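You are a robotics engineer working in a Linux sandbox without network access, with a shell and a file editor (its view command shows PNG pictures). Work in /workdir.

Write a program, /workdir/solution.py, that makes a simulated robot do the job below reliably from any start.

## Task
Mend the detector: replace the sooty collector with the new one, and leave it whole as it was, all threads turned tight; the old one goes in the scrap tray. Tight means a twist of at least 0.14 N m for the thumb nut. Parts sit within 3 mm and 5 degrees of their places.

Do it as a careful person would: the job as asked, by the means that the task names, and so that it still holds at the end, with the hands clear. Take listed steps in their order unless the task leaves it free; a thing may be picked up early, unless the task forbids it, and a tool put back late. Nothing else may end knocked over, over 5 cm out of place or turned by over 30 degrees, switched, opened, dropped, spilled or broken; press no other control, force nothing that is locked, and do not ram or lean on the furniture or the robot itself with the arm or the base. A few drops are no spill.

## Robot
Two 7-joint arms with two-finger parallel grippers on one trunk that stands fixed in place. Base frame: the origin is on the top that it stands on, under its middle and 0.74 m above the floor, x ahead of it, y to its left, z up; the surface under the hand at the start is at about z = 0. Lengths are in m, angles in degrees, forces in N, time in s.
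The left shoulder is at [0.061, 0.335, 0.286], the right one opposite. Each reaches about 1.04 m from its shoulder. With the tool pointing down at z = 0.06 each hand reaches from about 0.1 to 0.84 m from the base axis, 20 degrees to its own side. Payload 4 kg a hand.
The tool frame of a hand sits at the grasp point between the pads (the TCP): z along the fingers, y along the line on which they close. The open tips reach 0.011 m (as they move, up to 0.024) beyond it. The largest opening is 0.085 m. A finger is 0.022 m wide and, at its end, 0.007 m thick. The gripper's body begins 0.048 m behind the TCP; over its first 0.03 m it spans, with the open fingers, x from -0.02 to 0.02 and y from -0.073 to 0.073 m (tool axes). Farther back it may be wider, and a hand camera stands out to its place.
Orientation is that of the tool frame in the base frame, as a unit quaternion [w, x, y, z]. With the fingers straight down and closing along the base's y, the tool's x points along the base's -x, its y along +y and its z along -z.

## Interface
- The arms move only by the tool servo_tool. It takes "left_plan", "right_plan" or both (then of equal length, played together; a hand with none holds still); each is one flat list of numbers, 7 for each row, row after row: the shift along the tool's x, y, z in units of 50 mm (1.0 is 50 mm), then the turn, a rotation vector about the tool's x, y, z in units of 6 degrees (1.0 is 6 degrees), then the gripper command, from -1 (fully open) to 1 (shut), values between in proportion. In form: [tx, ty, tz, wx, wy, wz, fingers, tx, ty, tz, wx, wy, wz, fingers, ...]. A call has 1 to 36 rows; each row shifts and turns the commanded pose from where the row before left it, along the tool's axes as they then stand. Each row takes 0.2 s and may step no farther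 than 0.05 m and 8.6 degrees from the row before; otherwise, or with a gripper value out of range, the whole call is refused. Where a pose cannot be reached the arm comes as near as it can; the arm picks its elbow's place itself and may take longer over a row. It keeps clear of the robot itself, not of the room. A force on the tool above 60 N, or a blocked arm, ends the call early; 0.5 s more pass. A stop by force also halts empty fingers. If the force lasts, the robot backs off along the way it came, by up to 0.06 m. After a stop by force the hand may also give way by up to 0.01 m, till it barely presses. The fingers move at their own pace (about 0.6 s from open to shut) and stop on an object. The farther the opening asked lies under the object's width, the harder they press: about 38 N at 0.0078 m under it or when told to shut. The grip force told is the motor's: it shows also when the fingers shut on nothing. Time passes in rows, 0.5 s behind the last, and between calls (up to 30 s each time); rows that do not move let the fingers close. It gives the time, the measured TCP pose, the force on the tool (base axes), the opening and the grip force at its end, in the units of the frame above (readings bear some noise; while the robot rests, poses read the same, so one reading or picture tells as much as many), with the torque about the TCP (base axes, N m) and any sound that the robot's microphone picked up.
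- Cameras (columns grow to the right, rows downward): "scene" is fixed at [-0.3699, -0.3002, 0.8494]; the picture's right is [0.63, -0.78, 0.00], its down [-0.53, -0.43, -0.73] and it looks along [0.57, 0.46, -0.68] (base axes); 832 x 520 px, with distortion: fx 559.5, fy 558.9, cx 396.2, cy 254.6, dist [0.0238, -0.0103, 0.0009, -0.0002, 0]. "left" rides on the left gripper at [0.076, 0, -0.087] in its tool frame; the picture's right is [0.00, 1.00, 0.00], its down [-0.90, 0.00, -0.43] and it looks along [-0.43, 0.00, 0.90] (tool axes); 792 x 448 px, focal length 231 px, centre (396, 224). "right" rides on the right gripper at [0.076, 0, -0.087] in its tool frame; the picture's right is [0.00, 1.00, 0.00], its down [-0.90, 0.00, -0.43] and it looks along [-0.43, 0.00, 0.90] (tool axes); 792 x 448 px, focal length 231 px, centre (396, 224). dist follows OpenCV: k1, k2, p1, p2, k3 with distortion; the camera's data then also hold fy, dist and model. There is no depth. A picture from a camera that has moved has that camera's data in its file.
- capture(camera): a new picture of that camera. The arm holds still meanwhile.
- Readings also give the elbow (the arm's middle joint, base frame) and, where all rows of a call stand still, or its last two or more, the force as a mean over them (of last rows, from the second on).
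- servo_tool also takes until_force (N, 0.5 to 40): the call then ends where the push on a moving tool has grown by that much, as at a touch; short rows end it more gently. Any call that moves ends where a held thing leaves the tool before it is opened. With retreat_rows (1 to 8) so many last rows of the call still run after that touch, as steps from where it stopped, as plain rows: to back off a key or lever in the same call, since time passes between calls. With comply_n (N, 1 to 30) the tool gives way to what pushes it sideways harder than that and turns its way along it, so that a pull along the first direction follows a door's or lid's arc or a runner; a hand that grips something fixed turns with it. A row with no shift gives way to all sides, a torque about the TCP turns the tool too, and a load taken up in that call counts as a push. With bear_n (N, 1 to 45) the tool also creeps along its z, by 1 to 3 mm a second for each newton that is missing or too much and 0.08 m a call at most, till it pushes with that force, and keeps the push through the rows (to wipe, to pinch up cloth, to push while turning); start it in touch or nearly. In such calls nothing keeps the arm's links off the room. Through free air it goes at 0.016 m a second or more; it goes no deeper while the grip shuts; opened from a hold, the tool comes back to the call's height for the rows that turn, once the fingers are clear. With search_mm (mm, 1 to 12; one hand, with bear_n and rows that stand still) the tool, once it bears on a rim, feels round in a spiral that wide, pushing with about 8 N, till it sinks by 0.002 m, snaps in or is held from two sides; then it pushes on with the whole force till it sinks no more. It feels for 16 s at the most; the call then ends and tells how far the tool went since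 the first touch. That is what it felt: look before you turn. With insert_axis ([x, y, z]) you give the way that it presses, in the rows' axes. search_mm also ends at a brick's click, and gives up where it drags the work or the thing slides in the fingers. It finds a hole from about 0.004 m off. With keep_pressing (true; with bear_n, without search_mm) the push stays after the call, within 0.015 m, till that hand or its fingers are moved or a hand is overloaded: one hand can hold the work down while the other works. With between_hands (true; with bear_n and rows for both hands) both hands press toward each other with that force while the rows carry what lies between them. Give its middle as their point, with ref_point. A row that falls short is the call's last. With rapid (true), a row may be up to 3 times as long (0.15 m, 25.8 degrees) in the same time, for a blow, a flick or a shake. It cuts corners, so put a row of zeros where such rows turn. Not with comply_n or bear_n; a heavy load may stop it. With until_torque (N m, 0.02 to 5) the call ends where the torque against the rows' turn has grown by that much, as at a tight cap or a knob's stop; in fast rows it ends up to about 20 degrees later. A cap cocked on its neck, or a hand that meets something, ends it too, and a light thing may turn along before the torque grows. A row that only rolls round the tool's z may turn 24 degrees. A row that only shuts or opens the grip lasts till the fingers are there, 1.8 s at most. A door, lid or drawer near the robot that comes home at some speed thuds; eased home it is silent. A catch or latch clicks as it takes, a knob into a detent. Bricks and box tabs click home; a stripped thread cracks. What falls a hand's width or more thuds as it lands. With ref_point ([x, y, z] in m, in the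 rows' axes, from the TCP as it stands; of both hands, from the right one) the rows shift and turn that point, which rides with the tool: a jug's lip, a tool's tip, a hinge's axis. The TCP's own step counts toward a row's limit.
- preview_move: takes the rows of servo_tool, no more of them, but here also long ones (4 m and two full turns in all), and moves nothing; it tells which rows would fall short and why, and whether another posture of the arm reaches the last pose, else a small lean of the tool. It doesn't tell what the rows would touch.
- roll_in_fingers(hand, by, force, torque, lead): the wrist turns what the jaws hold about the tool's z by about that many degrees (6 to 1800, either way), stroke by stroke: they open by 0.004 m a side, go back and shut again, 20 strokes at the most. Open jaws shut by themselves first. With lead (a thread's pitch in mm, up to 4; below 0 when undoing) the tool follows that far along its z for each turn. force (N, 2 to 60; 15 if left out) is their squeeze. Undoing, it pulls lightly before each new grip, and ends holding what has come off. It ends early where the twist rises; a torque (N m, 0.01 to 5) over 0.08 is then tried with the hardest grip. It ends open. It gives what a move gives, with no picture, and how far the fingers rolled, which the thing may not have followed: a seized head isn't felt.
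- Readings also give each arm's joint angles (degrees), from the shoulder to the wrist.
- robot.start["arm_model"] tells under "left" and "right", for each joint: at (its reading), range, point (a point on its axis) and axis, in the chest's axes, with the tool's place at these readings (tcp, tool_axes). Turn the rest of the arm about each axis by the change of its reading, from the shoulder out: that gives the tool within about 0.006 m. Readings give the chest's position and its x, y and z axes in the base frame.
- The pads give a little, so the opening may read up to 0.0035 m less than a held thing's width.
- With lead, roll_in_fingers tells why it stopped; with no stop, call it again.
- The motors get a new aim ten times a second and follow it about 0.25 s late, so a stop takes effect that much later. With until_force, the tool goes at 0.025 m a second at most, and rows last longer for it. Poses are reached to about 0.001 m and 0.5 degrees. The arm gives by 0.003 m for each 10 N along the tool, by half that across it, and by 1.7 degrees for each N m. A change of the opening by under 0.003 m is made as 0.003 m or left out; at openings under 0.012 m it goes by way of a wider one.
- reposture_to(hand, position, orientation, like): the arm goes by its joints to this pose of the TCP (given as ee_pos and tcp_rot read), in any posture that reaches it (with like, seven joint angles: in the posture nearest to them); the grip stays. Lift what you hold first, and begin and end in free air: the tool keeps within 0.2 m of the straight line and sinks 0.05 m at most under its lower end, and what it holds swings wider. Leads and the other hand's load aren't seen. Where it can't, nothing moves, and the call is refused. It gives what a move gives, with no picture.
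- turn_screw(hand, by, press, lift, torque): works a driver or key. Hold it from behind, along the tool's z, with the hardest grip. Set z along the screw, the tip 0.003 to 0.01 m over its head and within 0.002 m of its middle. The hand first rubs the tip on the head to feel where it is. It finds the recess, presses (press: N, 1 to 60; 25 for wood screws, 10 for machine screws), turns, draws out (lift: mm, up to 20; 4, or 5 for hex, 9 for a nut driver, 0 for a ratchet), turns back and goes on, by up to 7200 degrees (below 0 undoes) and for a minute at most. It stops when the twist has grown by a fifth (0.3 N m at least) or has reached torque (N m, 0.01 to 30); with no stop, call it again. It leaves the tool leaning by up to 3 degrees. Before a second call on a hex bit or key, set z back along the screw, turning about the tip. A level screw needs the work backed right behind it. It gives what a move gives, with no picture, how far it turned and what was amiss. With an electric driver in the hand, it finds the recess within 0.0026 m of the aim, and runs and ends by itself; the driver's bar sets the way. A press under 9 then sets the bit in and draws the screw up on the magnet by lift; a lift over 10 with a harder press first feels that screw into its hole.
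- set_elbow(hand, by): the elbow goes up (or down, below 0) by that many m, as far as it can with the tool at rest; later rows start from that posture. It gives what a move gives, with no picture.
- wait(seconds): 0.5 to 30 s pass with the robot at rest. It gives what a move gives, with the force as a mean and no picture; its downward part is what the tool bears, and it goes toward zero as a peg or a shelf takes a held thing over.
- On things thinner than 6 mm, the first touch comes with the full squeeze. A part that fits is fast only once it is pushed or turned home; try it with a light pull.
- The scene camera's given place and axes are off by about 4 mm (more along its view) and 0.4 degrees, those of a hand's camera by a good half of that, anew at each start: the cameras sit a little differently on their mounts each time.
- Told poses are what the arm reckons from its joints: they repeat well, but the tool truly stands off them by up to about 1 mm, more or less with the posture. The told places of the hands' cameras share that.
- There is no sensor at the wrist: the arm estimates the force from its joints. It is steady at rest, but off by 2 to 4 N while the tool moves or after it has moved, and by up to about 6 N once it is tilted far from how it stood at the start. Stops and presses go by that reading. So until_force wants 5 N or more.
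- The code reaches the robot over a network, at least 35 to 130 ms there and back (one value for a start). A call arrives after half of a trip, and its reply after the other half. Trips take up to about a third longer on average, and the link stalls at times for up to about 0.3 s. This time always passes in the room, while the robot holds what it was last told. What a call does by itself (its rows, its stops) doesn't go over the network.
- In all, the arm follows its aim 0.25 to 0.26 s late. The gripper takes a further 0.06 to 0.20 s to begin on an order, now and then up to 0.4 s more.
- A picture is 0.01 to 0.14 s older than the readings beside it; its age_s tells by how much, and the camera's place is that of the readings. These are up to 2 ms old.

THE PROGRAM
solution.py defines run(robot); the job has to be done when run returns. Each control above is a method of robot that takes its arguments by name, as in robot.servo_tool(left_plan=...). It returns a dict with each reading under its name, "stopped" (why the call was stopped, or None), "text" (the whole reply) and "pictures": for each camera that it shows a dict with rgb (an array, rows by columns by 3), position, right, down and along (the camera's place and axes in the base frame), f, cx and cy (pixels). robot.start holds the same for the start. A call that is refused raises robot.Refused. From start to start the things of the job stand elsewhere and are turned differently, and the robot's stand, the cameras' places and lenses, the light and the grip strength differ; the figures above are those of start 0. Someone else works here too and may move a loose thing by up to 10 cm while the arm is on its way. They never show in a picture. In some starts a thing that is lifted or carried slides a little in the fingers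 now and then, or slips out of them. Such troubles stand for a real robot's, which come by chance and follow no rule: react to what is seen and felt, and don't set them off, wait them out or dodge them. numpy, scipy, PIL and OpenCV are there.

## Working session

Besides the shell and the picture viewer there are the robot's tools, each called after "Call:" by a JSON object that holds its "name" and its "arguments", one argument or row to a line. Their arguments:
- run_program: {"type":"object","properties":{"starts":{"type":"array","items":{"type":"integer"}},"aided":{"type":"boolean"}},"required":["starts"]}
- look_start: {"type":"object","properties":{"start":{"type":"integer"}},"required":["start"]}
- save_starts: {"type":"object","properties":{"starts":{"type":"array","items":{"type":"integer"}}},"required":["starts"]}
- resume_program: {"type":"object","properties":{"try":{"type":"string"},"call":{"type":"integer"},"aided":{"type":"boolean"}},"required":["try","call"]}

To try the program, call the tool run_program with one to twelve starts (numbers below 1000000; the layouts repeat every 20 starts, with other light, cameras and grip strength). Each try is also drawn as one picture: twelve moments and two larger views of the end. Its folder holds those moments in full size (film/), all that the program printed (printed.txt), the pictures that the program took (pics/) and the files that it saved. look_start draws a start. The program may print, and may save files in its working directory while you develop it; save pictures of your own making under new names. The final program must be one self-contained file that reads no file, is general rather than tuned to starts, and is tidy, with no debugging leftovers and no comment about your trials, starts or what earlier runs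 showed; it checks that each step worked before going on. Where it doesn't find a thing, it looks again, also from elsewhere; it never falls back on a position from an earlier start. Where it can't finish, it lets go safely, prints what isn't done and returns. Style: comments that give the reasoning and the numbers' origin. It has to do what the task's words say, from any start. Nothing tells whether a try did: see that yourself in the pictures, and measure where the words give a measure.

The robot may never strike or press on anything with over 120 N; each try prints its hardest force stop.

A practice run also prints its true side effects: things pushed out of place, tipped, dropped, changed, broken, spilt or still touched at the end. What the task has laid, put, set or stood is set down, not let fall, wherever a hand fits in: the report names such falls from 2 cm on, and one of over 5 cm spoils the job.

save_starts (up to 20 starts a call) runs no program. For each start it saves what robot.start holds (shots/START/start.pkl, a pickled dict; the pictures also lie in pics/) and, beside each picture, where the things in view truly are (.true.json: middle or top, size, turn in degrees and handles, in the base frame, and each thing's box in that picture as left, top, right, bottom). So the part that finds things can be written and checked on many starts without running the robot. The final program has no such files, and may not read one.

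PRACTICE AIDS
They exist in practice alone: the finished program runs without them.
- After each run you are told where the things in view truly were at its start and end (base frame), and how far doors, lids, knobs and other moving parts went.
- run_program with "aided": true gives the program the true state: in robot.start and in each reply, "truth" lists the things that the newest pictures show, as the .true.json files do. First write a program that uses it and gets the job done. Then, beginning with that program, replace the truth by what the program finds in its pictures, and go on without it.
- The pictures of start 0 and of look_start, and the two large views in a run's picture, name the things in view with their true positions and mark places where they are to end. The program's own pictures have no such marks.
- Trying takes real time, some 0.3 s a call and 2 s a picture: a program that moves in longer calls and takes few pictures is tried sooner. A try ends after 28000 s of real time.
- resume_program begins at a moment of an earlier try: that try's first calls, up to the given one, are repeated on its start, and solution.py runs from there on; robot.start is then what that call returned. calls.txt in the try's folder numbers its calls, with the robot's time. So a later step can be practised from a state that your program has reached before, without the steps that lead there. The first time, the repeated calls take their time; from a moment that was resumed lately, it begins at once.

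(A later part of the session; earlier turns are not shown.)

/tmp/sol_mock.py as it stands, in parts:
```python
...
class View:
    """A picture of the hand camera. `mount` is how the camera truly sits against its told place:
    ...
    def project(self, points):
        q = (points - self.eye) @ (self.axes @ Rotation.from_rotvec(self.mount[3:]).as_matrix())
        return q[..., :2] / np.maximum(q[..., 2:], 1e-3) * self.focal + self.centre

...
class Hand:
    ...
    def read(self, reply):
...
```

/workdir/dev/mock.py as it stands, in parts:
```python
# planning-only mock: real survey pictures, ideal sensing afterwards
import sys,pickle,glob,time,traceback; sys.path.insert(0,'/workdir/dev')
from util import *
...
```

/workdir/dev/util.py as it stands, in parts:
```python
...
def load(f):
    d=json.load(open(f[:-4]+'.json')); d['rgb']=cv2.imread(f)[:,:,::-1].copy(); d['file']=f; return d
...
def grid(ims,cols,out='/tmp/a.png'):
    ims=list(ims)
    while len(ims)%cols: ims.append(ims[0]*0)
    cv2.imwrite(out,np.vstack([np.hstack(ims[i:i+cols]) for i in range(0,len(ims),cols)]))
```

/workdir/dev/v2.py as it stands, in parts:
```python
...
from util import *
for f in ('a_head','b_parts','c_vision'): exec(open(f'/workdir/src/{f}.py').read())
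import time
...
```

```bash
cd /workdir; sed -n '/scrapping/,$p' runs/020_start14/log.txt | cut -c1-220 | grep -v "T new c.*detec"
```

```text
146 t=300 STEP scrapping the sooty collector
151 t=305 sight sooty collector 0.44 0.47 [0.1408 0.1352 0.0480 90.0]
155 t=310 sight sooty collector 0.43 0.54 [0.1410 0.1351 0.0480 90.0]
163 t=321 set down sooty collector True [0.1180 -0.1361 0.0036 29.9]
      T new c[0.174, 0.26, 0.022]y28.0t0 sooty[0.118, -0.136, 0.026]y-149.0t1
165 t=323 STEP fitting the new collector
169 t=329 sight new collector 0.97 0.72 [0.1750 0.2609 -0.0000 0.0000]
173 t=333 sight new collector 1.00 0.67 [0.1752 0.2568 -0.0038 0.0000]
173 t=333 two views new collector [0.1751 0.2606 -0.0001 -0.0000] [0.1748 0.2612 0.0458 -90.1 -0.1620]
      T new c[0.174, 0.26, 0.022]y28.0t0
179 t=339 sight new collector 1.00 0.89 [0.1400 0.1296 0.0663 0.1624]
179 t=339 in hand new collector [0.9 -5.6 -6.0 0.0]
      T new c[0.139, 0.135, 0.094]y28.0t0
180 t=340 aim [-0.2929 -0.3560 15.0 -0.1482 0.4860]
181 t=341 aim [-0.2929 -0.0560 11.1 -0.1487 -0.4055]
182 t=343 down new collector [0.2071 -0.4560 3.8 -0.1503 -0.0807]
      T new c[0.138, 0.14, 0.08]y27.0t0
183    reply ['the right tool went since the first touch: [-0.0006, -0.0046, -0.0098]', 'stopped in row 2 (right hand): it sank and bears again, or is held from two sides; the commanded pose is now the measured one']
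183 t=348 spiral [-0.4 -4.7 -5.9 -0.2 0.2]
187 t=351 sight new collector 0.59 0.58 [0.1385 0.1360 0.0480 90.0]
187 t=351 stacked new collector [0.1385 0.1360 0.0480 90.0] [0.1386 0.1306 0.0420 -0.1644]
      T new c[0.138, 0.136, 0.07]y27.0t0 sooty[0.118, -0.136, 0.026]y-149.0t0
187 t=351 STEP fitting the insulator ring
      T insul[0.138, 0.135, 0.049]y-89.0t0 new c[0.138, 0.136, 0.07]y27.0t0 insul[0.049, 0.188, 0.007]y-29.0t0 detec[0.051, 0.093, 0.033]y-90.0t0 clamp[0.242, -0.117, 0.005]y-60.0t0 thumb[0.145, -0.036, 0.007]y31.0t0 thu
192 t=358 sight insulator ring 1.00 0.98 [0.0501 0.1883 -0.0008 180.1]
196 t=362 sight insulator ring 1.00 0.92 [0.0503 0.1883 -0.0010 180.1]
196 t=362 two views insulator ring [0.0504 0.1883 -0.0012 180.1] [0.0507 0.1883 0.0253 -14.9 -0.3258]
      T insul[0.049, 0.188, 0.007]y-29.0t0
202 t=369 sight insulator ring 0.98 0.83 [0.1384 0.1308 0.1072 135.0]
202 t=369 in hand insulator ring [0.3753 -0.0228 -0.5655 0.0000]
      T insul[0.138, 0.135, 0.049]y-89.0t0 insul[0.137, 0.131, 0.116]y-59.0t0
203 t=370 aim [-0.3 -0.9 40.0 -0.0 -0.1]
204 t=371 aim [-0.2 0.8 36.3 -0.0 -0.1]
205 t=372 down insulator ring [0.3 1.1 31.3 -0.0 0.0]
      T insul[0.138, 0.135, 0.049]y-89.0t0 insul[0.138, 0.132, 0.099]y-59.0t0
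206    reply ['the right tool went since the first touch: [-0.001, 0.0008, -0.0331]', 'stopped in row 2 (right hand): it sank and bears again, or is held from two sides; the commanded pose is now the measured one']
206 t=387 spiral [-0.9 2.6 -1.7 -0.3 -0.9]
210 t=390 sight insulator ring 0.12 0.26 [0.1405 0.1323 0.0590 90.0]
210 t=390 stacked insulator ring None [0.1385 0.1333 0.0574 134.7]
      T insul[0.138, 0.135, 0.049]y-85.0t0 insul[0.137, 0.134, 0.066]y-59.0t0
210 t=390 STEP fitting the chimney
      T insul[0.138, 0.135, 0.049]y-85.0t0 new c[0.137, 0.134, 0.07]y34.0t0 insul[0.137, 0.134, 0.066]y-59.0t0 detec[0.051, 0.093, 0.033]y-90.0t0 clamp[0.242, -0.117, 0.005]y-60.0t0 thumb[0.145, -0.036, 0.007]y31.0t0 thu
215 t=395 sight chimney 0.99 0.83 [0.0519 0.0923 -0.0014 120.0]
219 t=399 sight chimney 0.99 0.72 [0.0524 0.0904 -0.0024 120.0]
219 t=399 two views chimney [0.0519 0.0924 -0.0006 120.0] [0.0518 0.0928 0.0668 -74.9 0.0000]
      T detec[0.051, 0.093, 0.033]y-90.0t0
225 t=405 sight chimney 0.85 0.53 [0.1392 0.1334 0.1076 105.1]
225 t=405 in hand chimney [0.8 -0.7 -0.2 0.0]
      T detec[0.138, 0.134, 0.142]y-90.0t0
226 t=406 aim [0.0216 -0.0769 48.8 -0.4454 0.0205]
227 t=407 aim [0.2216 -0.1769 45.0 0.1274 -0.0697]
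228 t=412 down chimney [0.3216 0.2231 -1.0 0.1274 0.0000]
      T detec[0.138, 0.135, 0.083]y-90.0t0
232 t=415 sight chimney 0.68 0.78 [0.1388 0.1348 0.0500 90.0]
232 t=415 stacked chimney [0.1388 0.1348 0.0500 90.0] [0.1388 0.1336 0.0490 105.1]
      T detec[0.138, 0.135, 0.083]y-90.0t0
232 t=415 STEP fitting the clamp plate
237 t=421 sight clamp plate 1.09 1.00 [0.2427 -0.1168 -0.0007 120.0]
241 t=425 sight clamp plate 1.06 1.00 [0.2432 -0.1174 -0.0007 120.1]
241 t=425 two views clamp plate [0.2430 -0.1172 -0.0006 120.0] [0.2420 -0.1168 0.0239 -59.6 0.0994]
      T clamp[0.242, -0.117, 0.005]y-60.0t0
247 t=433 sight clamp plate 0.98 0.98 [0.1389 0.1362 0.1313 89.6]
247 t=433 in hand clamp plate [0.9 0.6 -0.2 -0.3]
      T clamp[0.138, 0.137, 0.137]y-90.0t0
248 t=434 aim [0.2339 0.0589 43.0 -0.0902 -0.3427]
249 t=435 aim [-0.2 -0.8 39.1 -0.1 0.2]
250 t=439 down clamp plate [0.6 -0.4 -0.7 -0.1 -0.2]
      T clamp[0.138, 0.135, 0.085]y-90.0t0
254 t=442 sight clamp plate 0.95 1.00 [0.1393 0.1354 0.0800 90.1]
254 t=442 stacked clamp plate [0.1393 0.1354 0.0800 90.1] [0.1394 0.1345 0.0793 89.9]
      T clamp[0.138, 0.136, 0.085]y-90.0t0
254 t=442 STEP screwing on the first nut
260 t=450 sight first thumb nut 1.00 0.98 [0.0022 0.1558 0.0001 90.2]
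264 t=454 sight first thumb nut 1.00 0.95 [0.0016 0.1557 0.0001 90.2]
264 t=454 two views first thumb nut [0.0027 0.1557 0.0014 90.2] [0.0023 0.1547 0.0261 -180.2 -0.3433]
      T thumb[0.145, -0.036, 0.007]y31.0t0 thumb[0.001, 0.156, 0.007]y91.0t0
270 t=465 sight first thumb nut 0.82 0.75 [0.1408 0.0830 0.1143 257.0]
270 t=465 in hand first thumb nut [1.4 -0.5 -0.0 0.0]
      T thumb[0.145, -0.036, 0.007]y31.0t0 thumb[0.141, 0.083, 0.12]y-102.0t2
271 t=466 aim [-0.8 0.5 10.0 0.2 -0.0]
272 t=467 aim [0.2454 -0.5476 5.3 -0.2779 0.4575]
273 t=468 down first thumb nut [-0.8 0.2 1.0 0.2 -0.1]
      T thumb[0.145, -0.036, 0.007]y31.0t0 thumb[0.138, 0.085, 0.103]y-102.0t0
278    reply ['stopped in row 11 (right hand): the torque grew by the amount asked; the commanded pose is now the measured one']
278 t=494 torque 576.00 [0.1405 0.0878 0.1185 -204.2 -0.0962] 0.03
      T thumb[0.145, -0.036, 0.007]y31.0t0 thumb[0.138, 0.085, 0.101]y-139.0t0
281    reply ['stopped in row 12 (right hand): the torque grew by the amount asked; the commanded pose is now the measured one']
281 t=505 slow 625.72 stopped in row 12 (right hand): the torque grew by the amount asked; the commanded pose is [0.1383 0.0845 0.1157 -62.6 -0.0596] 0.02
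      T thumb[0.145, -0.036, 0.007]y31.0t0 thumb[0.138, 0.085, 0.101]y171.0t0
283 t=508 STEP screwing on the second nut
288 t=513 sight second thumb nut 0.97 0.82 [0.1452 -0.0359 -0.0003 59.7]
292 t=518 sight second thumb nut 0.98 0.87 [0.1451 -0.0363 -0.0003 59.7]
292 t=518 two views second thumb nut [0.1456 -0.0359 0.0005 59.7] [0.1444 -0.0356 0.0267 -150.2 -0.4137]
      T thumb[0.145, -0.036, 0.007]y31.0t0 thumb[0.138, 0.085, 0.101]y171.0t0
298 t=527 sight second thumb nut 0.92 0.80 [0.1388 0.1843 0.1160 164.6]
298 t=527 in hand second thumb nut [0.7 -0.2 -0.0 0.0]
      T thumb[0.139, 0.184, 0.122]y166.0t1 thumb[0.138, 0.085, 0.101]y171.0t0
299 t=528 aim [-0.3634 0.1990 9.9 0.3671 -0.1839]
300 t=529 aim [0.3366 0.4990 5.7 -0.2148 0.2021]
301 t=531 down second thumb nut [-0.1634 -0.0010 0.7171 -0.2145 -0.2675]
      T thumb[0.138, 0.185, 0.103]y168.0t0 thumb[0.138, 0.085, 0.101]y171.0t0
313    reply ['stopped in row 8 (right hand): the torque grew by the amount asked; the commanded pose is now the measured one']
313 t=605 torque 1861.28 [0.1375 0.1849 0.1161 -148.7 -0.1588] 0.02
      T thumb[0.138, 0.185, 0.097]y-74.0t0 thumb[0.138, 0.085, 0.101]y171.0t0
316 t=618 slow 1951.28 None [0.1374 0.1838 0.1156 -105.2 -0.3214] 0.02
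      T thumb[0.138, 0.185, 0.097]y-164.0t0 thumb[0.138, 0.085, 0.101]y171.0t0
319    reply ['stopped in row 4 (right hand): the torque grew by the amount asked; the commanded pose is now the measured one']
319 t=625 torque 1999.52 [0.1390 0.1837 0.1165 -63.8 -0.2789] 0.02
      T thumb[0.138, 0.185, 0.097]y148.0t0 thumb[0.138, 0.085, 0.101]y171.0t0
322 t=634 slow 2089.52 None [0.1374 0.1842 0.1167 -105.3 0.0215] 0.02
      T thumb[0.138, 0.185, 0.097]y58.0t0 thumb[0.138, 0.085, 0.101]y171.0t0
325    reply ['stopped in row 6 (right hand): the torque grew by the amount asked; the commanded pose is now the measured one']
325 t=641 torque 2184.41 [0.1380 0.1854 0.1164 -110.0 -0.0561] 0.02
      T thumb[0.138, 0.185, 0.096]y-34.0t0 thumb[0.138, 0.085, 0.101]y171.0t0
328    reply ['stopped in row 8 (right hand): the torque grew by the amount asked; the commanded pose is now the measured one']
328 t=649 slow 2210.45 stopped in row 8 (right hand): the torque grew by the amount asked; the commanded pose is  [0.1387 0.1846 0.1163 -41.3 -0.1476] 0.02
      T thumb[0.138, 0.185, 0.096]y-52.0t0 thumb[0.138, 0.085, 0.101]y171.0t0
330 t=651 STEP tightening the first nut again
335 t=654 sight first thumb nut 1.00 0.96 [0.1404 0.0849 0.0901 0.0000]
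339 t=659 sight first thumb nut 1.00 0.92 [0.1399 0.0850 0.0927 0.0000]
346    reply ['stopped in row 6 (right hand): the torque grew by the amount asked; the commanded pose is now the measured one']
346 t=704 torque 1255.74 [0.1383 0.0854 0.1154 -110.0 -0.1504] 0.02
      T thumb[0.138, 0.185, 0.096]y-51.0t0 thumb[0.138, 0.085, 0.097]y26.0t0
349    reply ['stopped in row 6 (right hand): the torque grew by the amount asked; the commanded pose is now the measured one']
349 t=711 slow 1271.09 stopped in row 6 (right hand): the torque grew by the amount asked; the commanded pose is  [0.1382 0.0853 0.1159 -21.4 0.0000] 0.02
      T thumb[0.138, 0.185, 0.096]y-51.0t0 thumb[0.138, 0.085, 0.097]y24.0t0
```

```bash
cd /workdir && sed -n '/fitting the new/,/fitting the chimney/p' runs/020_start1/log.txt | cut -c1-260 ; echo ==0;  sed -n '/STEP taking off the chimney/,$p' runs/020_start0/log.txt | cut -c1-200 | head -40; echo ==6; sed -n '/off 2304/,$p' runs/020_start6/log.txt | cut -c1-200
```

```text
199 t=375 STEP fitting the new collector
      T new c[0.115, 0.117, 0.022]y-140.0t0 detec[0.111, -0.052, 0.033]y-150.0t0 clamp[0.193, -0.084, 0.005]y-120.0t0 thumb[0.149, -0.004, 0.007]y47.0t0 thumb[0.13, 0.205, 0.007]y27.0t0 sooty[0.017, -0.136, 0.026]y-30.0t0
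203 t=381 sight new collector 1.00 0.80 [0.1153 0.1181 -0.0001 0.0000]
207 t=385 sight new collector 1.00 0.78 [0.1199 0.1181 -0.0053 0.0000]
207 t=385 two views new collector [0.1166 0.1181 -0.0020 0.0000] [0.1157 0.1181 0.0460 -0.3438 -0.1146]
      T new c[0.115, 0.117, 0.022]y-140.0t0
213 t=391 sight new collector 1.00 0.88 [0.0415 0.1376 0.0672 -0.5731]
213 t=391 in hand new collector [4.7 1.7 -4.0 0.0]
      T new c[0.036, 0.136, 0.095]y-142.0t0
214 t=392 aim [0.8 0.3 15.5 0.1 0.0]
215 t=393 aim [-0.7 -0.5 10.5 0.1 -0.3]
216 t=395 down new collector [-0.7 0.0 3.9 0.1 0.0]
      T new c[0.031, 0.135, 0.08]y-142.0t0
217    reply ['the right tool went since the first touch: [-0.0057, -0.0027, -0.002]']
217 t=412 spiral [-6.4 -2.8 1.8 0.6 -0.5]
221 t=416 sight new collector 0.19 0.23 [0.0362 0.1342 0.0480 89.8]
221 t=416 stacked new collector None [0.0317 0.1332 0.0499 0.3432]
      T new c[-0.015, 0.119, 0.022]y-3.0t180
221 t=416 STEP fitting the insulator ring
      T insul[0.038, 0.135, 0.049]y-92.0t0 new c[-0.015, 0.119, 0.022]y-3.0t180 insul[0.161, 0.156, 0.007]y86.0t0 detec[0.111, -0.052, 0.033]y-150.0t0 clamp[0.193, -0.084, 0.005]y-120.0t0 thumb[0.149, -0.004, 0.007]y47.0t0 thumb[0.13, 0.205, 0.007]y27.0t0
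226 t=420 sight insulator ring 1.00 0.95 [0.1619 0.1571 -0.0027 270.0]
230 t=425 sight insulator ring 1.00 0.94 [0.1627 0.1571 -0.0024 270.0]
230 t=425 two views insulator ring [0.1612 0.1570 -0.0007 270.0] [0.1621 0.1569 0.0236 -0.2292 0.2292]
      T insul[0.161, 0.156, 0.007]y86.0t0
236 t=432 sight insulator ring 1.00 0.85 [0.0323 0.1347 0.1072 224.8]
236 t=432 in hand insulator ring [-0.1 1.3 -0.7 0.0]
      T insul[0.038, 0.135, 0.049]y-92.0t0 insul[0.032, 0.134, 0.116]y41.0t0
237 t=433 aim [-0.0520 0.1418 40.2 0.0588 0.1146]
238 t=434 aim [0.0480 -0.1582 35.1 -0.4066 0.0804]
239 t=439 down insulator ring [0.3480 -0.1582 -4.4 0.0605 0.0791]
      T insul[0.038, 0.135, 0.049]y-92.0t0 insul[0.032, 0.132, 0.063]y41.0t0
243 t=442 sight insulator ring 1.00 0.95 [0.0316 0.1336 0.0562 89.8]
243 t=442 stacked insulator ring [0.0316 0.1336 0.0562 89.8] [0.0321 0.1332 0.0546 224.8]
      T insul[0.038, 0.135, 0.049]y-92.0t0 insul[0.032, 0.132, 0.063]y41.0t0
243 t=442 STEP fitting the chimney
==0
108 t=263 STEP taking off the chimney
      T new c[0.115, 0.047, 0.022]y-99.0t0 detec[0.137, 0.135, 0.083]y-90.0t0 clamp[0.226, 0.317, 0.005]y-180.0t0 thumb[0.147, -0.036, 0.007]y46.0t0 thumb[0.21, 0.252, 0.007]y82.0t0
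113 t=269 sight chimney 0.63 0.76 [0.1361 0.1339 0.0500 89.8]
117 t=273 sight chimney 0.66 0.52 [0.1358 0.1336 0.0500 89.8]
123 t=282 sight chimney 0.44 0.36 [0.0395 0.1434 0.0396 119.9]
123 t=282 in hand chimney None
      T detec[0.034, 0.139, 0.058]y-105.0t0
125 t=284 set down chimney True [0.0344 0.1398 0.0137 119.5]
      T detec[0.034, 0.14, 0.033]y-105.0t0
127 t=287 STEP taking off the insulator ring
      T insul[0.138, 0.135, 0.049]y-90.0t0 new c[0.115, 0.047, 0.022]y-99.0t0 detec[0.034, 0.139, 0.033]y-105.0t0 clamp[0.226, 0.317, 0.005]y-180.0t0 thumb[0.147, -0.036, 0.007]y46.0t0 thumb[0.21, 0.2
132 t=291 sight insulator ring 0.56 0.29 [0.1416 0.1383 0.0588 89.8]
136 t=296 sight insulator ring 0.03 0.14 [0.1369 0.1369 0.0590 89.8]
143 t=303 sight insulator ring 0.49 0.31 [0.1430 0.1396 0.0590 89.8]
147 t=308 sight insulator ring 0.03 0.07 [0.1369 0.1367 0.0590 89.8]
154 t=314 sight insulator ring 0.50 0.29 [0.1418 0.1382 0.0590 89.8]
158 t=319 sight insulator ring 0.04 0.12 [0.1372 0.1335 0.0590 89.8]
165 t=326 sight insulator ring 0.54 0.36 [0.1422 0.1395 0.0590 89.8]
169 t=331 sight insulator ring 0.07 0.12 [0.1384 0.1331 0.0590 89.8]
176 t=338 sight insulator ring 0.54 0.30 [0.1415 0.1387 0.0590 89.8]
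180 t=343 sight insulator ring 0.01 0.11 [0.1368 0.1361 0.0590 89.8]
END T insul[0.138, 0.135, 0.049]y-90.0t0 new c[0.115, 0.047, 0.022]y-99.0t0 detec[0.034, 0.139, 0.033]y-105.0t0 clamp[0.226, 0.317, 0.005]y-180.0t0 thumb[0.147, -0.036, 0.007]y46.0t0 thumb[0.21, 0.252
==6
50 t=115 off 2304.00
      T thumb[0.138, 0.185, 0.097]y-90.0t0 thumb[0.138, 0.084, 0.112]y9.0t0
53    reply ['heard: thud', 'stopped in row 10 (right hand): the held thing left the tool; the commanded pose is now the measured one']
58 t=126 sight first thumb nut 0.33 0.30 [0.1270 0.0846 0.0960 89.8]
58 t=126 candidate first thumb nut 0.99 [0.0380 0.1515 0.0000 0.0000]
62 t=130 sight first thumb nut 0.89 0.79 [0.0366 0.1515 -0.0000 0.0000]
66 t=136 sight first thumb nut 0.09 0.09 [0.0512 0.1639 -0.0000 0.0000]
66 t=136 candidate first thumb nut 1.00 [0.0545 0.2430 0.0000 0.0000]
67 t=136    preview right hand would fall short: row 3, 4, 5 (row 3: the arm would meet the other arm; short b y 0.007 m and 5.0 degrees; no clear posture reaches the last pose from here; it does with
68 t=136    preview right hand would fall short: row 6, 7, 8, 9, 10 (row 6: the arm would meet the other arm;  short by 0.004 m and 2.0 degrees; no clear posture reaches the last pose from here; it do
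69 t=136    preview right hand would fall short: row 4, 5, 6 (row 4: the arm would meet the other arm; short b y 0.015 m and 10.0 degrees; no clear posture reaches the last pose from here; it does wit
70 t=136    preview right hand would fall short: row 6, 7, 8, 9 (row 6: the arm would meet the other arm; shor t by 0.004 m and 2.0 degrees; no clear posture reaches the last pose from here; it does w
71 t=136    preview right hand would fall short: row 4, 5, 6 (row 4: the arm would meet the other arm; short b y 0.011 m and 7.0 degrees; no clear posture reaches the last pose from here; it does with
72 t=136    preview right hand would fall short: row 6, 7, 8, 9 (row 6: the arm would meet the other arm; shor t by 0.004 m and 2.0 degrees; no clear posture reaches the last pose from here; it does w
END T new c[0.091, -0.031, 0.022]y-75.0t0 detec[0.138, 0.135, 0.083]y-90.0t0 clamp[0.138, 0.135, 0.085]y-90.0t0 thumb[0.138, 0.185, 0.097]y-90.0t0 thumb[0.053, 0.243, 0.007]y-41.0t0
```

```bash
cd /workdir && for s in 1 5; do echo == $s; sed -n '/STEP screwing on the first/,$p' runs/020_start$s/log.txt | grep -v "sight\|two views\|T new\|reply\|T insul" | cut -c1-200 | sed 's/stopped in row.*commanded pose is/STOP/' | paste - - | cut -c1-260; done; echo == 11; sed -n '/STEP fitting the new/,$p' runs/020_start11/log.txt | cut -c1-200 | head -8;  echo == 12; sed -n '/STEP fitting the new/,$p' runs/020_start12/log.txt | cut -c1-230 | head -12; echo == 13; cat runs/020_start13/log.txt | cut -c1-230 | head -8
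```

```text
== 1
290 t=529 STEP screwing on the first nut	      T thumb[0.149, -0.004, 0.007]y47.0t0 thumb[0.13, 0.205, 0.007]y27.0t0
306 t=548 in hand first thumb nut [0.6 0.2 0.0 0.0]	      T thumb[0.149, -0.004, 0.007]y47.0t0 thumb[0.038, 0.086, 0.122]y82.0t2
307 t=550 aim [-0.0528 -0.3309 10.2 -0.0021 0.1244]	308 t=550 aim [0.1472 0.1691 5.7 -0.0019 -0.3242]
309 t=552 down first thumb nut [0.9 -0.3 -0.1 -0.1 -0.4]	      T thumb[0.149, -0.004, 0.007]y47.0t0 thumb[0.038, 0.085, 0.103]y82.0t0
336 t=660 torque 2360.75 [0.0388 0.0857 0.1149 -121.6 -0.1441] 0.02	      T thumb[0.149, -0.004, 0.007]y47.0t0 thumb[0.038, 0.085, 0.096]y-136.0t0
339 t=665 slow 2366.38 STOP  [0.0377 0.0860 0.1163 -70.0 -0.0938] 0.02	      T thumb[0.149, -0.004, 0.007]y47.0t0 thumb[0.038, 0.085, 0.096]y-139.0t0
341 t=667 STEP screwing on the second nut	      T thumb[0.149, -0.004, 0.007]y47.0t0 thumb[0.038, 0.085, 0.096]y-139.0t0
357 t=691 in hand second thumb nut [-0.6 1.2 0.2 0.0]	      T thumb[0.037, 0.186, 0.123]y-76.0t0 thumb[0.038, 0.085, 0.096]y-139.0t0
358 t=692 aim [0.0417 -0.1496 9.8 0.2397 0.0627]	359 t=693 aim [0.3417 -0.2496 6.4 0.2397 0.0627]
360 t=694 down second thumb nut [0.4 0.7 -1.6 -0.4 -0.0]	      T thumb[0.038, 0.185, 0.103]y-76.0t0 thumb[0.038, 0.085, 0.096]y-139.0t0
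368 t=721 torque 536.45 [0.0382 0.1847 0.1163 -14.4 0.3411] 0.02	      T thumb[0.038, 0.185, 0.101]y24.0t0 thumb[0.038, 0.085, 0.096]y-139.0t0
371 t=730 slow 626.45 None [0.0387 0.1842 0.1164 -47.6 -0.1974] 0.02	      T thumb[0.038, 0.185, 0.101]y-65.0t0 thumb[0.038, 0.085, 0.096]y-139.0t0
387 t=790 torque 1926.89 [0.0398 0.1843 0.1161 -10.0 -0.0299] 0.02	      T thumb[0.038, 0.185, 0.097]y98.0t0 thumb[0.038, 0.085, 0.096]y-138.0t0
390 t=797 slow 1959.68 STOP  [0.0390 0.1849 0.1168 9.5 -0.3234] 0.02	      T thumb[0.038, 0.185, 0.097]y67.0t0 thumb[0.038, 0.085, 0.096]y-138.0t0
392 t=799 STEP tightening the first nut again	402 t=810 torque 10.08 [0.0373 0.0865 0.1173 -68.2 -0.3488] 0.02
      T thumb[0.038, 0.185, 0.097]y68.0t0 thumb[0.038, 0.085, 0.096]y-138.0t0	405 t=814 slow 21.15 STOP  [0.0375 0.0864 0.1170 -69.2 0.0651] 0.02
      T thumb[0.038, 0.185, 0.097]y68.0t0 thumb[0.038, 0.085, 0.096]y-140.0t0	
== 5
259 t=481 STEP screwing on the first nut	      T thumb[0.242, 0.076, 0.007]y70.0t0 thumb[0.24, 0.14, 0.007]y21.0t0
275 t=502 in hand first thumb nut [2.5 -0.2 -0.0 0.0]	      T thumb[0.242, 0.076, 0.007]y70.0t0 thumb[0.139, 0.035, 0.122]y147.0t0
276 t=503 aim [-0.2873 0.2419 10.0 0.2624 0.1302]	277 t=504 aim [0.5127 0.1419 5.4 -0.3098 -0.1489]
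278 t=505 down first thumb nut [0.7 -0.2 0.3 0.1 0.1]	      T thumb[0.242, 0.076, 0.007]y70.0t0 thumb[0.138, 0.035, 0.103]y148.0t0
292 t=591 torque 2224.41 [0.1382 0.0355 0.1150 -120.7 -0.0857] 0.02	      T thumb[0.242, 0.076, 0.007]y70.0t0 thumb[0.138, 0.035, 0.096]y-76.0t0
295 t=597 slow 2226.59 STOP  [0.1397 0.0349 0.1169 -10.4 -0.0208] 0.02	      T thumb[0.242, 0.076, 0.007]y70.0t0 thumb[0.138, 0.035, 0.096]y-76.0t0
297 t=600 STEP screwing on the second nut	      T thumb[0.242, 0.076, 0.007]y70.0t0 thumb[0.138, 0.035, 0.096]y-76.0t0
312 t=622 in hand second thumb nut [3.0 -0.1 -0.2 0.0]	      T thumb[0.142, 0.135, 0.12]y-133.0t1 thumb[0.138, 0.035, 0.096]y-76.0t0
313 t=623 aim [-0.2494 -0.2552 10.2 -0.4402 0.1539]	314 t=624 aim [-0.0494 -0.0552 5.5 0.1315 -0.2104]
315 t=625 down second thumb nut [-0.5494 -0.4552 1.2 0.0177 0.1547]	      T thumb[0.138, 0.135, 0.103]y-133.0t0 thumb[0.138, 0.035, 0.096]y-76.0t0
328 t=705 torque 1973.03 [0.1391 0.1339 0.1149 -47.6 0.0000] 0.02	      T thumb[0.138, 0.135, 0.097]y-62.0t0 thumb[0.138, 0.035, 0.096]y-76.0t0
331 t=711 slow 1976.47 STOP  [0.1394 0.1351 0.1171 1.8 0.3400] 0.02	      T thumb[0.138, 0.135, 0.097]y-62.0t0 thumb[0.138, 0.035, 0.096]y-76.0t0
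333 t=713 STEP tightening the first nut again	343 t=722 torque 3.75 [0.1383 0.0351 0.1163 24.5 0.3604] 0.02
      T thumb[0.138, 0.135, 0.097]y-62.0t0 thumb[0.138, 0.035, 0.096]y-76.0t0	346 t=726 slow 6.45 STOP  [0.1392 0.0356 0.1168 25.5 -0.3354] 0.02
      T thumb[0.138, 0.135, 0.097]y-62.0t0 thumb[0.138, 0.035, 0.096]y-76.0t0	
== 11
165 t=324 STEP fitting the new collector
      T new c[0.271, 0.095, 0.022]y-38.0t0 insul[0.146, -0.036, 0.007]y179.0t0 detec[0.034, 0.14, 0.033]y-90.0t0 clamp[0.211, 0.3, 0.005]y-60.0t0 thumb[0.21, 0.028, 0.007]y43.0t0 thumb[0.243, 0.173, 0
169 t=328 sight new collector 0.91 0.59 [0.2703 0.0950 -0.0000 0.0000]
173 t=333 sight new collector 1.00 0.84 [0.2678 0.0902 -0.0053 0.0000]
178 t=337 sight new collector 0.87 0.62 [0.2705 0.0952 -0.0001 0.0000]
182 t=341 sight new collector 0.99 0.86 [0.2674 0.0896 -0.0060 0.0000]
187 t=345 sight new collector 0.90 0.60 [0.2705 0.0950 -0.0001 0.0000]
191 t=350 sight new collector 1.00 0.83 [0.2675 0.0901 -0.0053 -0.0000]
== 12
177 t=340 STEP fitting the new collector
      T new c[0.066, 0.241, 0.022]y-53.0t0 insul[0.305, 0.141, 0.007]y-57.0t0 detec[0.034, 0.141, 0.033]y-105.0t0 clamp[0.258, 0.268, 0.005]y-30.0t0 thumb[0.243, 0.092, 0.007]y45.0t0 thumb[0.242, 0.172, 0.007]y25.0t0 sooty[0.171, 
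181 t=346 sight new collector 0.46 0.19 [0.1420 0.2329 0.0000 0.0000]
181 t=346 candidate new collector 0.30 [0.3665 0.2505 0.0000 0.0000]
185 t=352 sight new collector 0.28 0.23 [0.3686 0.2425 0.0000 0.0000]
185 t=352 candidate new collector 0.19 [0.3440 0.1215 0.0000 0.0000]
185 t=352 candidate new collector 0.19 [0.2855 0.1665 0.0000 0.0000]
189 t=357 candidate new collector 0.33 [0.2315 0.1590 0.0000 0.0000]
193 t=362 sight new collector 0.41 0.30 [0.2295 0.1705 0.0000 0.0000]
193 t=362 candidate new collector 0.23 [0.2315 0.0855 0.0000 0.0000]
193 t=362 candidate new collector 0.21 [0.0710 0.2190 0.0000 0.0000]
197 t=366 candidate new collector 0.34 [0.0710 0.2310 0.0000 0.0000]
== 13
0 t=0 STEP finding the parts
      T 
5 t=3    preview right hand would fall short: row 3, 4, 5, 6, 7 (row 3: the arm would meet the other arm; s hort by 0.024 m and 10.0 degrees; another posture of the arm reaches the last pose)
6 t=3    preview right hand would fall short: row 3, 4, 5, 6, 7 (row 3: the arm would meet the other arm; s hort by 0.031 m and 13.0 degrees; another posture of the arm reaches the last pose)
7 t=3    preview right hand would fall short: row 3, 4, 5, 6, 7 (row 3: the arm would meet the other arm; s hort by 0.024 m and 5.0 degrees; another posture of the arm reaches the last pose)
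8 t=3    preview right hand would fall short: row 3, 4, 5, 6, 7 (row 3: the arm would meet the other arm; s hort by 0.024 m and 5.0 degrees; another posture of the arm reaches the last pose)
9 t=3    preview right hand would fall short: row 3, 4, 5, 6 (row 3: the arm would meet the other arm; shor t by 0.024 m and 10.0 degrees; another posture of the arm reaches the last pose)
10 t=3    preview right hand would fall short: row 3, 4, 5, 6 (row 3: the arm would meet the other arm; shor t by 0.031 m and 13.0 degrees; another posture of the arm reaches the last pose)
```

```bash
cd /workdir && sed -n '/STEP fitting the new/,/STEP screwing/p' runs/020_start5/log.txt | grep -v "T insul.*detec" | cut -c1-200; grep -h "in hand" runs/020_start*/log.txt | cut -d' ' -f5- | sort | awk '{print}' | head -70
```

```text
169 t=325 STEP fitting the new collector
      T new c[0.056, -0.145, 0.022]y26.0t0 insul[0.289, 0.027, 0.007]y-59.0t0 detec[0.033, 0.109, 0.033]y-105.0t0 clamp[0.242, 0.236, 0.005]y-30.0t0 thumb[0.242, 0.076, 0.007]y70.0t0 thumb[0.24, 0.14,
173 t=331 sight new collector 0.97 0.57 [0.0575 -0.1453 -0.0001 0.0000]
177 t=335 sight new collector 0.60 0.51 [0.0572 -0.1447 -0.0001 0.0000]
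177 t=335 two views new collector [0.0575 -0.1447 -0.0006 0.0000] [0.0581 -0.1450 0.0469 60.0 11.9]
      T new c[0.056, -0.145, 0.022]y26.0t0
183 t=343 sight new collector 0.37 0.12 [0.1309 0.0894 0.0703 -74.7]
183 t=343 in hand new collector None
      T new c[0.138, 0.086, 0.093]y-20.0t0 sooty[0.183, -0.057, 0.026]y-90.0t0
184 t=344 aim [0.5255 0.2824 15.2 -0.2634 -0.0384]
185 t=345 aim [-0.2 -0.7 11.4 -0.3 -0.3]
186 t=348 down new collector [0.0255 -0.1176 -0.1881 0.1888 0.1793]
      T new c[0.138, 0.085, 0.07]y-20.0t0 sooty[0.183, -0.057, 0.026]y-90.0t0
190 t=351 sight new collector 0.44 0.42 [0.1390 0.0847 0.0480 90.0]
190 t=351 stacked new collector None [0.1393 0.0849 0.0478 -74.8]
      T new c[0.138, 0.085, 0.07]y-20.0t0 sooty[0.183, -0.057, 0.026]y-90.0t0
190 t=351 STEP fitting the insulator ring
195 t=356 sight insulator ring 1.00 0.96 [0.2911 0.0275 -0.0009 150.3]
199 t=361 sight insulator ring 1.00 0.95 [0.2921 0.0274 -0.0010 150.3]
199 t=361 two views insulator ring [0.2912 0.0276 -0.0001 150.3] [0.2916 0.0278 0.0260 -15.1 0.0451]
      T insul[0.289, 0.027, 0.007]y-59.0t0
205 t=368 sight insulator ring 0.98 0.78 [0.1393 0.0854 0.1067 135.1]
205 t=368 in hand insulator ring [1.1 0.4 -0.7 0.0]
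      T insul[0.138, 0.085, 0.049]y-90.0t0 insul[0.137, 0.086, 0.115]y-90.0t0
206 t=369 aim [-0.4563 -0.3073 40.2 0.1163 0.0137]
207 t=370 aim [0.5437 0.2927 35.8 -0.3508 -0.0128]
208 t=372 down insulator ring [0.4437 -0.0073 30.1 -0.3509 0.0141]
      T insul[0.138, 0.085, 0.049]y-90.0t0 insul[0.138, 0.085, 0.097]y-90.0t0
209    reply ['the right tool went since the first touch: [0.0022, -0.0005, 0.0]']
209 t=390 spiral [2.5 -0.7 -1.2 2.8 0.2]
213 t=394 sight insulator ring 0.50 0.55 [0.1404 0.0855 0.0590 90.0]
213 t=394 stacked insulator ring None [0.1419 0.0845 0.0579 137.8]
      T insul[0.138, 0.085, 0.049]y-82.0t0 insul[0.139, 0.085, 0.066]y-87.0t0
213 t=394 STEP fitting the chimney
218 t=398 sight chimney 0.99 0.73 [0.0348 0.1090 -0.0008 29.9]
222 t=403 sight chimney 1.00 0.73 [0.0362 0.1065 -0.0027 29.9]
222 t=403 two views chimney [0.0348 0.1089 -0.0002 29.9] [0.0345 0.1094 0.0676 -60.0 -0.2558]
      T detec[0.033, 0.109, 0.033]y-105.0t0
228 t=409 sight chimney 0.95 0.56 [0.1425 0.0845 0.1074 15.1]
228 t=409 in hand chimney [1.2 0.2 -0.1 0.0]
      T detec[0.141, 0.085, 0.141]y-120.0t0
229 t=410 aim [-0.5147 -0.0869 49.4 0.1530 0.1861]
230 t=411 aim [1.0 -0.2 44.4 -0.3 0.2]
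231 t=416 down chimney [-0.4147 0.2131 4.5 -0.2588 -0.0863]
      T detec[0.14, 0.085, 0.088]y-120.0t0
232    reply ['the right tool went since the first touch: [-0.0004, 0.0016, -0.0038]']
232 t=433 spiral [-1.1 1.8 -0.4 0.5 -0.3]
236 t=437 sight chimney 0.91 0.77 [0.1402 0.0851 0.0500 90.0]
236 t=437 stacked chimney [0.1402 0.0851 0.0500 90.0] [0.1409 0.0860 0.0496 15.4]
      T detec[0.139, 0.085, 0.083]y-120.0t0
236 t=437 STEP fitting the clamp plate
      T new c[0.138, 0.085, 0.07]y16.0t0 detec[0.139, 0.085, 0.083]y-120.0t0 clamp[0.242, 0.236, 0.005]y-30.0t0 thumb[0.242, 0.076, 0.007]y70.0t0 thumb[0.24, 0.14, 0.007]y21.0t0 sooty[0.183, -0.057, 0
241 t=442 sight clamp plate 1.06 1.00 [0.2436 0.2364 -0.0002 149.9]
245 t=446 sight clamp plate 1.03 0.97 [0.2443 0.2358 -0.0002 149.8]
245 t=446 two views clamp plate [0.2440 0.2361 0.0001 149.8] [0.2435 0.2365 0.0243 -29.9 -0.3102]
      T clamp[0.242, 0.236, 0.005]y-30.0t0
251 t=454 sight clamp plate 0.98 0.97 [0.1412 0.0853 0.1303 90.0]
251 t=454 in hand clamp plate [1.3 0.7 -0.4 -0.2]
      T clamp[0.14, 0.086, 0.136]y-90.0t0
252 t=456 aim [-0.0816 0.0124 43.3 -0.4545 0.1786]
253 t=456 aim [-0.3816 0.1124 39.1 0.0313 -0.1465]
254 t=458 down clamp plate [-0.0816 0.1124 34.3 0.0313 -0.1465]
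      T clamp[0.138, 0.086, 0.12]y-90.0t1
255    reply ['the right tool went since the first touch: [-0.0002, 0.0, -0.0003]']
255 t=477 spiral [0.0184 -0.1876 -0.5024 -1.1 0.0960]
259 t=481 sight clamp plate 0.88 0.97 [0.1395 0.0855 0.0800 89.2]
259 t=481 stacked clamp plate [0.1395 0.0855 0.0800 89.2] [0.1394 0.0850 0.0795 88.9]
      T clamp[0.138, 0.086, 0.085]y-91.0t0
259 t=481 STEP screwing on the first nut
chimney None
chimney [-4.7 1.4 -2.9 0.0]
chimney [0.1 0.9 -0.1 0.0]
chimney [0.7 -2.6 -2.5 0.0]
chimney [0.8 -0.7 -0.2 0.0]
chimney [0.8 -1.4 -1.5 0.0]
chimney [1.2 0.2 -0.1 0.0]
chimney [2.1 -1.1 -1.0 0.0]
chimney [2.4 -1.3 -2.8 0.0]
clamp plate [-0.5 -1.3 -0.1 -0.2]
clamp plate [-0.6 0.9 -0.0 -0.2]
clamp plate [-1.4 -1.2 -0.0 -0.1]
clamp plate [-1.5 -0.8 -0.7 -0.0]
clamp plate [0.9 0.6 -0.2 -0.3]
clamp plate [1.0 -0.9 -0.5 -0.0]
clamp plate [1.3 0.7 -0.4 -0.2]
clamp plate [2.0 -0.7 -0.0 -0.3]
clamp plate [2.6 -0.1 -0.5 0.1]
first thumb nut [-0.1 0.9 -0.2 0.0]
first thumb nut [-0.2672 -0.3626 -0.0087 0.0000]
first thumb nut [-0.5775 -0.2439 0.0117 0.0000]
first thumb nut [-0.6 1.2 0.0 0.0]
first thumb nut [-1.0 -0.2 -0.0 0.0]
first thumb nut [-1.3 -1.2 0.0 0.0]
first thumb nut [0.6 0.2 0.0 0.0]
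first thumb nut [1.4 -0.5 -0.0 0.0]
first thumb nut [2.5 -0.2 -0.0 0.0]
insulator ring [-0.1 1.3 -0.7 0.0]
insulator ring [-1.9 -0.4 0.0 0.0]
insulator ring [0.3250 -0.1799 -0.6284 0.0000]
insulator ring [0.3753 -0.0228 -0.5655 0.0000]
insulator ring [0.9 1.4 -2.9 0.0]
insulator ring [1.1 0.4 -0.7 0.0]
insulator ring [1.2 0.8 -0.2 0.0]
insulator ring [1.9 -0.3 -0.9 0.0]
new collector None
new collector [0.9 -5.6 -6.0 0.0]
new collector [4.7 1.7 -4.0 0.0]
second thumb nut [-0.1 1.2 -0.0 0.0]
second thumb nut [-0.2370 0.5328 -0.0048 0.0000]
second thumb nut [-0.6 0.7 -0.0 0.0]
second thumb nut [-0.6 1.2 0.2 0.0]
second thumb nut [-1.0 -0.3 -0.0 0.0]
second thumb nut [-1.5 -0.9 -0.0 0.0]
second thumb nut [0.4 1.0 -0.1 0.0]
second thumb nut [0.7 -0.2 -0.0 0.0]
second thumb nut [3.0 -0.1 -0.2 0.0]
```

```bash
cd /workdir && cat > dev/data.py <<'E'
import sys,pickle; sys.path.insert(0,'/workdir/dev')
from util import *
def sights(pattern='02*'):
    out=[]
    for f in sorted(glob.glob(f'/workdir/runs/{pattern}/sights.pkl')):
        run=os.path.basename(os.path.dirname(f)); js={}
        for j in glob.glob(os.path.dirname(f)+'/pics/*.json'):
            if 'scene' in j or 'true' in j: continue
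            js.setdefault(tuple(json.load(open(j))['position']),[]).append(j[:-5]+'.png')
        for s in pickle.load(open(f,'rb')):
            c=js.get(tuple(s['told']))
            if not c: continue
            s['file']=sorted(c)[0]; s['run']=run
            key={'sooty collector':'sooty collector','new collector':'new collector','chimney':'detector chimney','clamp plate':'clamp plate','insulator ring':'insulator ring'}.get(s['name'],'thumb nut')
            T=[t for t in (s['truth'] or []) if t['name']==key]
            h={'thumb nut':.014,'insulator ring':.014,'clamp plate':.01,'detector chimney':.066}.get(key,.044)
            T.sort(key=lambda t:np.linalg.norm(np.array(t['centre'])-(s['place'][:3]+[0,0,h/2])))
            s['T']=T[0] if T else None; s['key']=key; s['h']=h
            out.append(s)
    return out
E
python - <<'E'
import sys; sys.path.insert(0,'/workdir/dev')
from data import *
for f in ('a_head','b_parts','c_vision'): exec(open(f'/workdir/src/{f}.py').read())
S=sights(); print(len(S))
ims=[]
for s in S:
    if s['name']=='new collector' and s['T'] and np.linalg.norm(np.array(s['T']['centre'][:2])-s['place'][:2])<0.01 and not (s['run'].endswith('11') and len([1 for i in ims])>14):
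        p=load(s['file']); v=View(p,s['mount']); u=v.project(np.array(s['T']['centre'])).astype(int)
        im=cv2.copyMakeBorder(p['rgb'][:,:,::-1],60,60,60,60,0)[u[1]:u[1]+120,u[0]+10:u[0]+110]
        im=cv2.resize(im,None,fx=3.2,fy=3.2,interpolation=cv2.INTER_CUBIC); cv2.putText(im,s['run'][4:]+' '+os.path.basename(s['file'])[:3],(3,14),0,0.5,(0,255,255),1); ims.append(im)
print(len(ims)); grid(ims[:18],6)
E
```

```text
201
22
```

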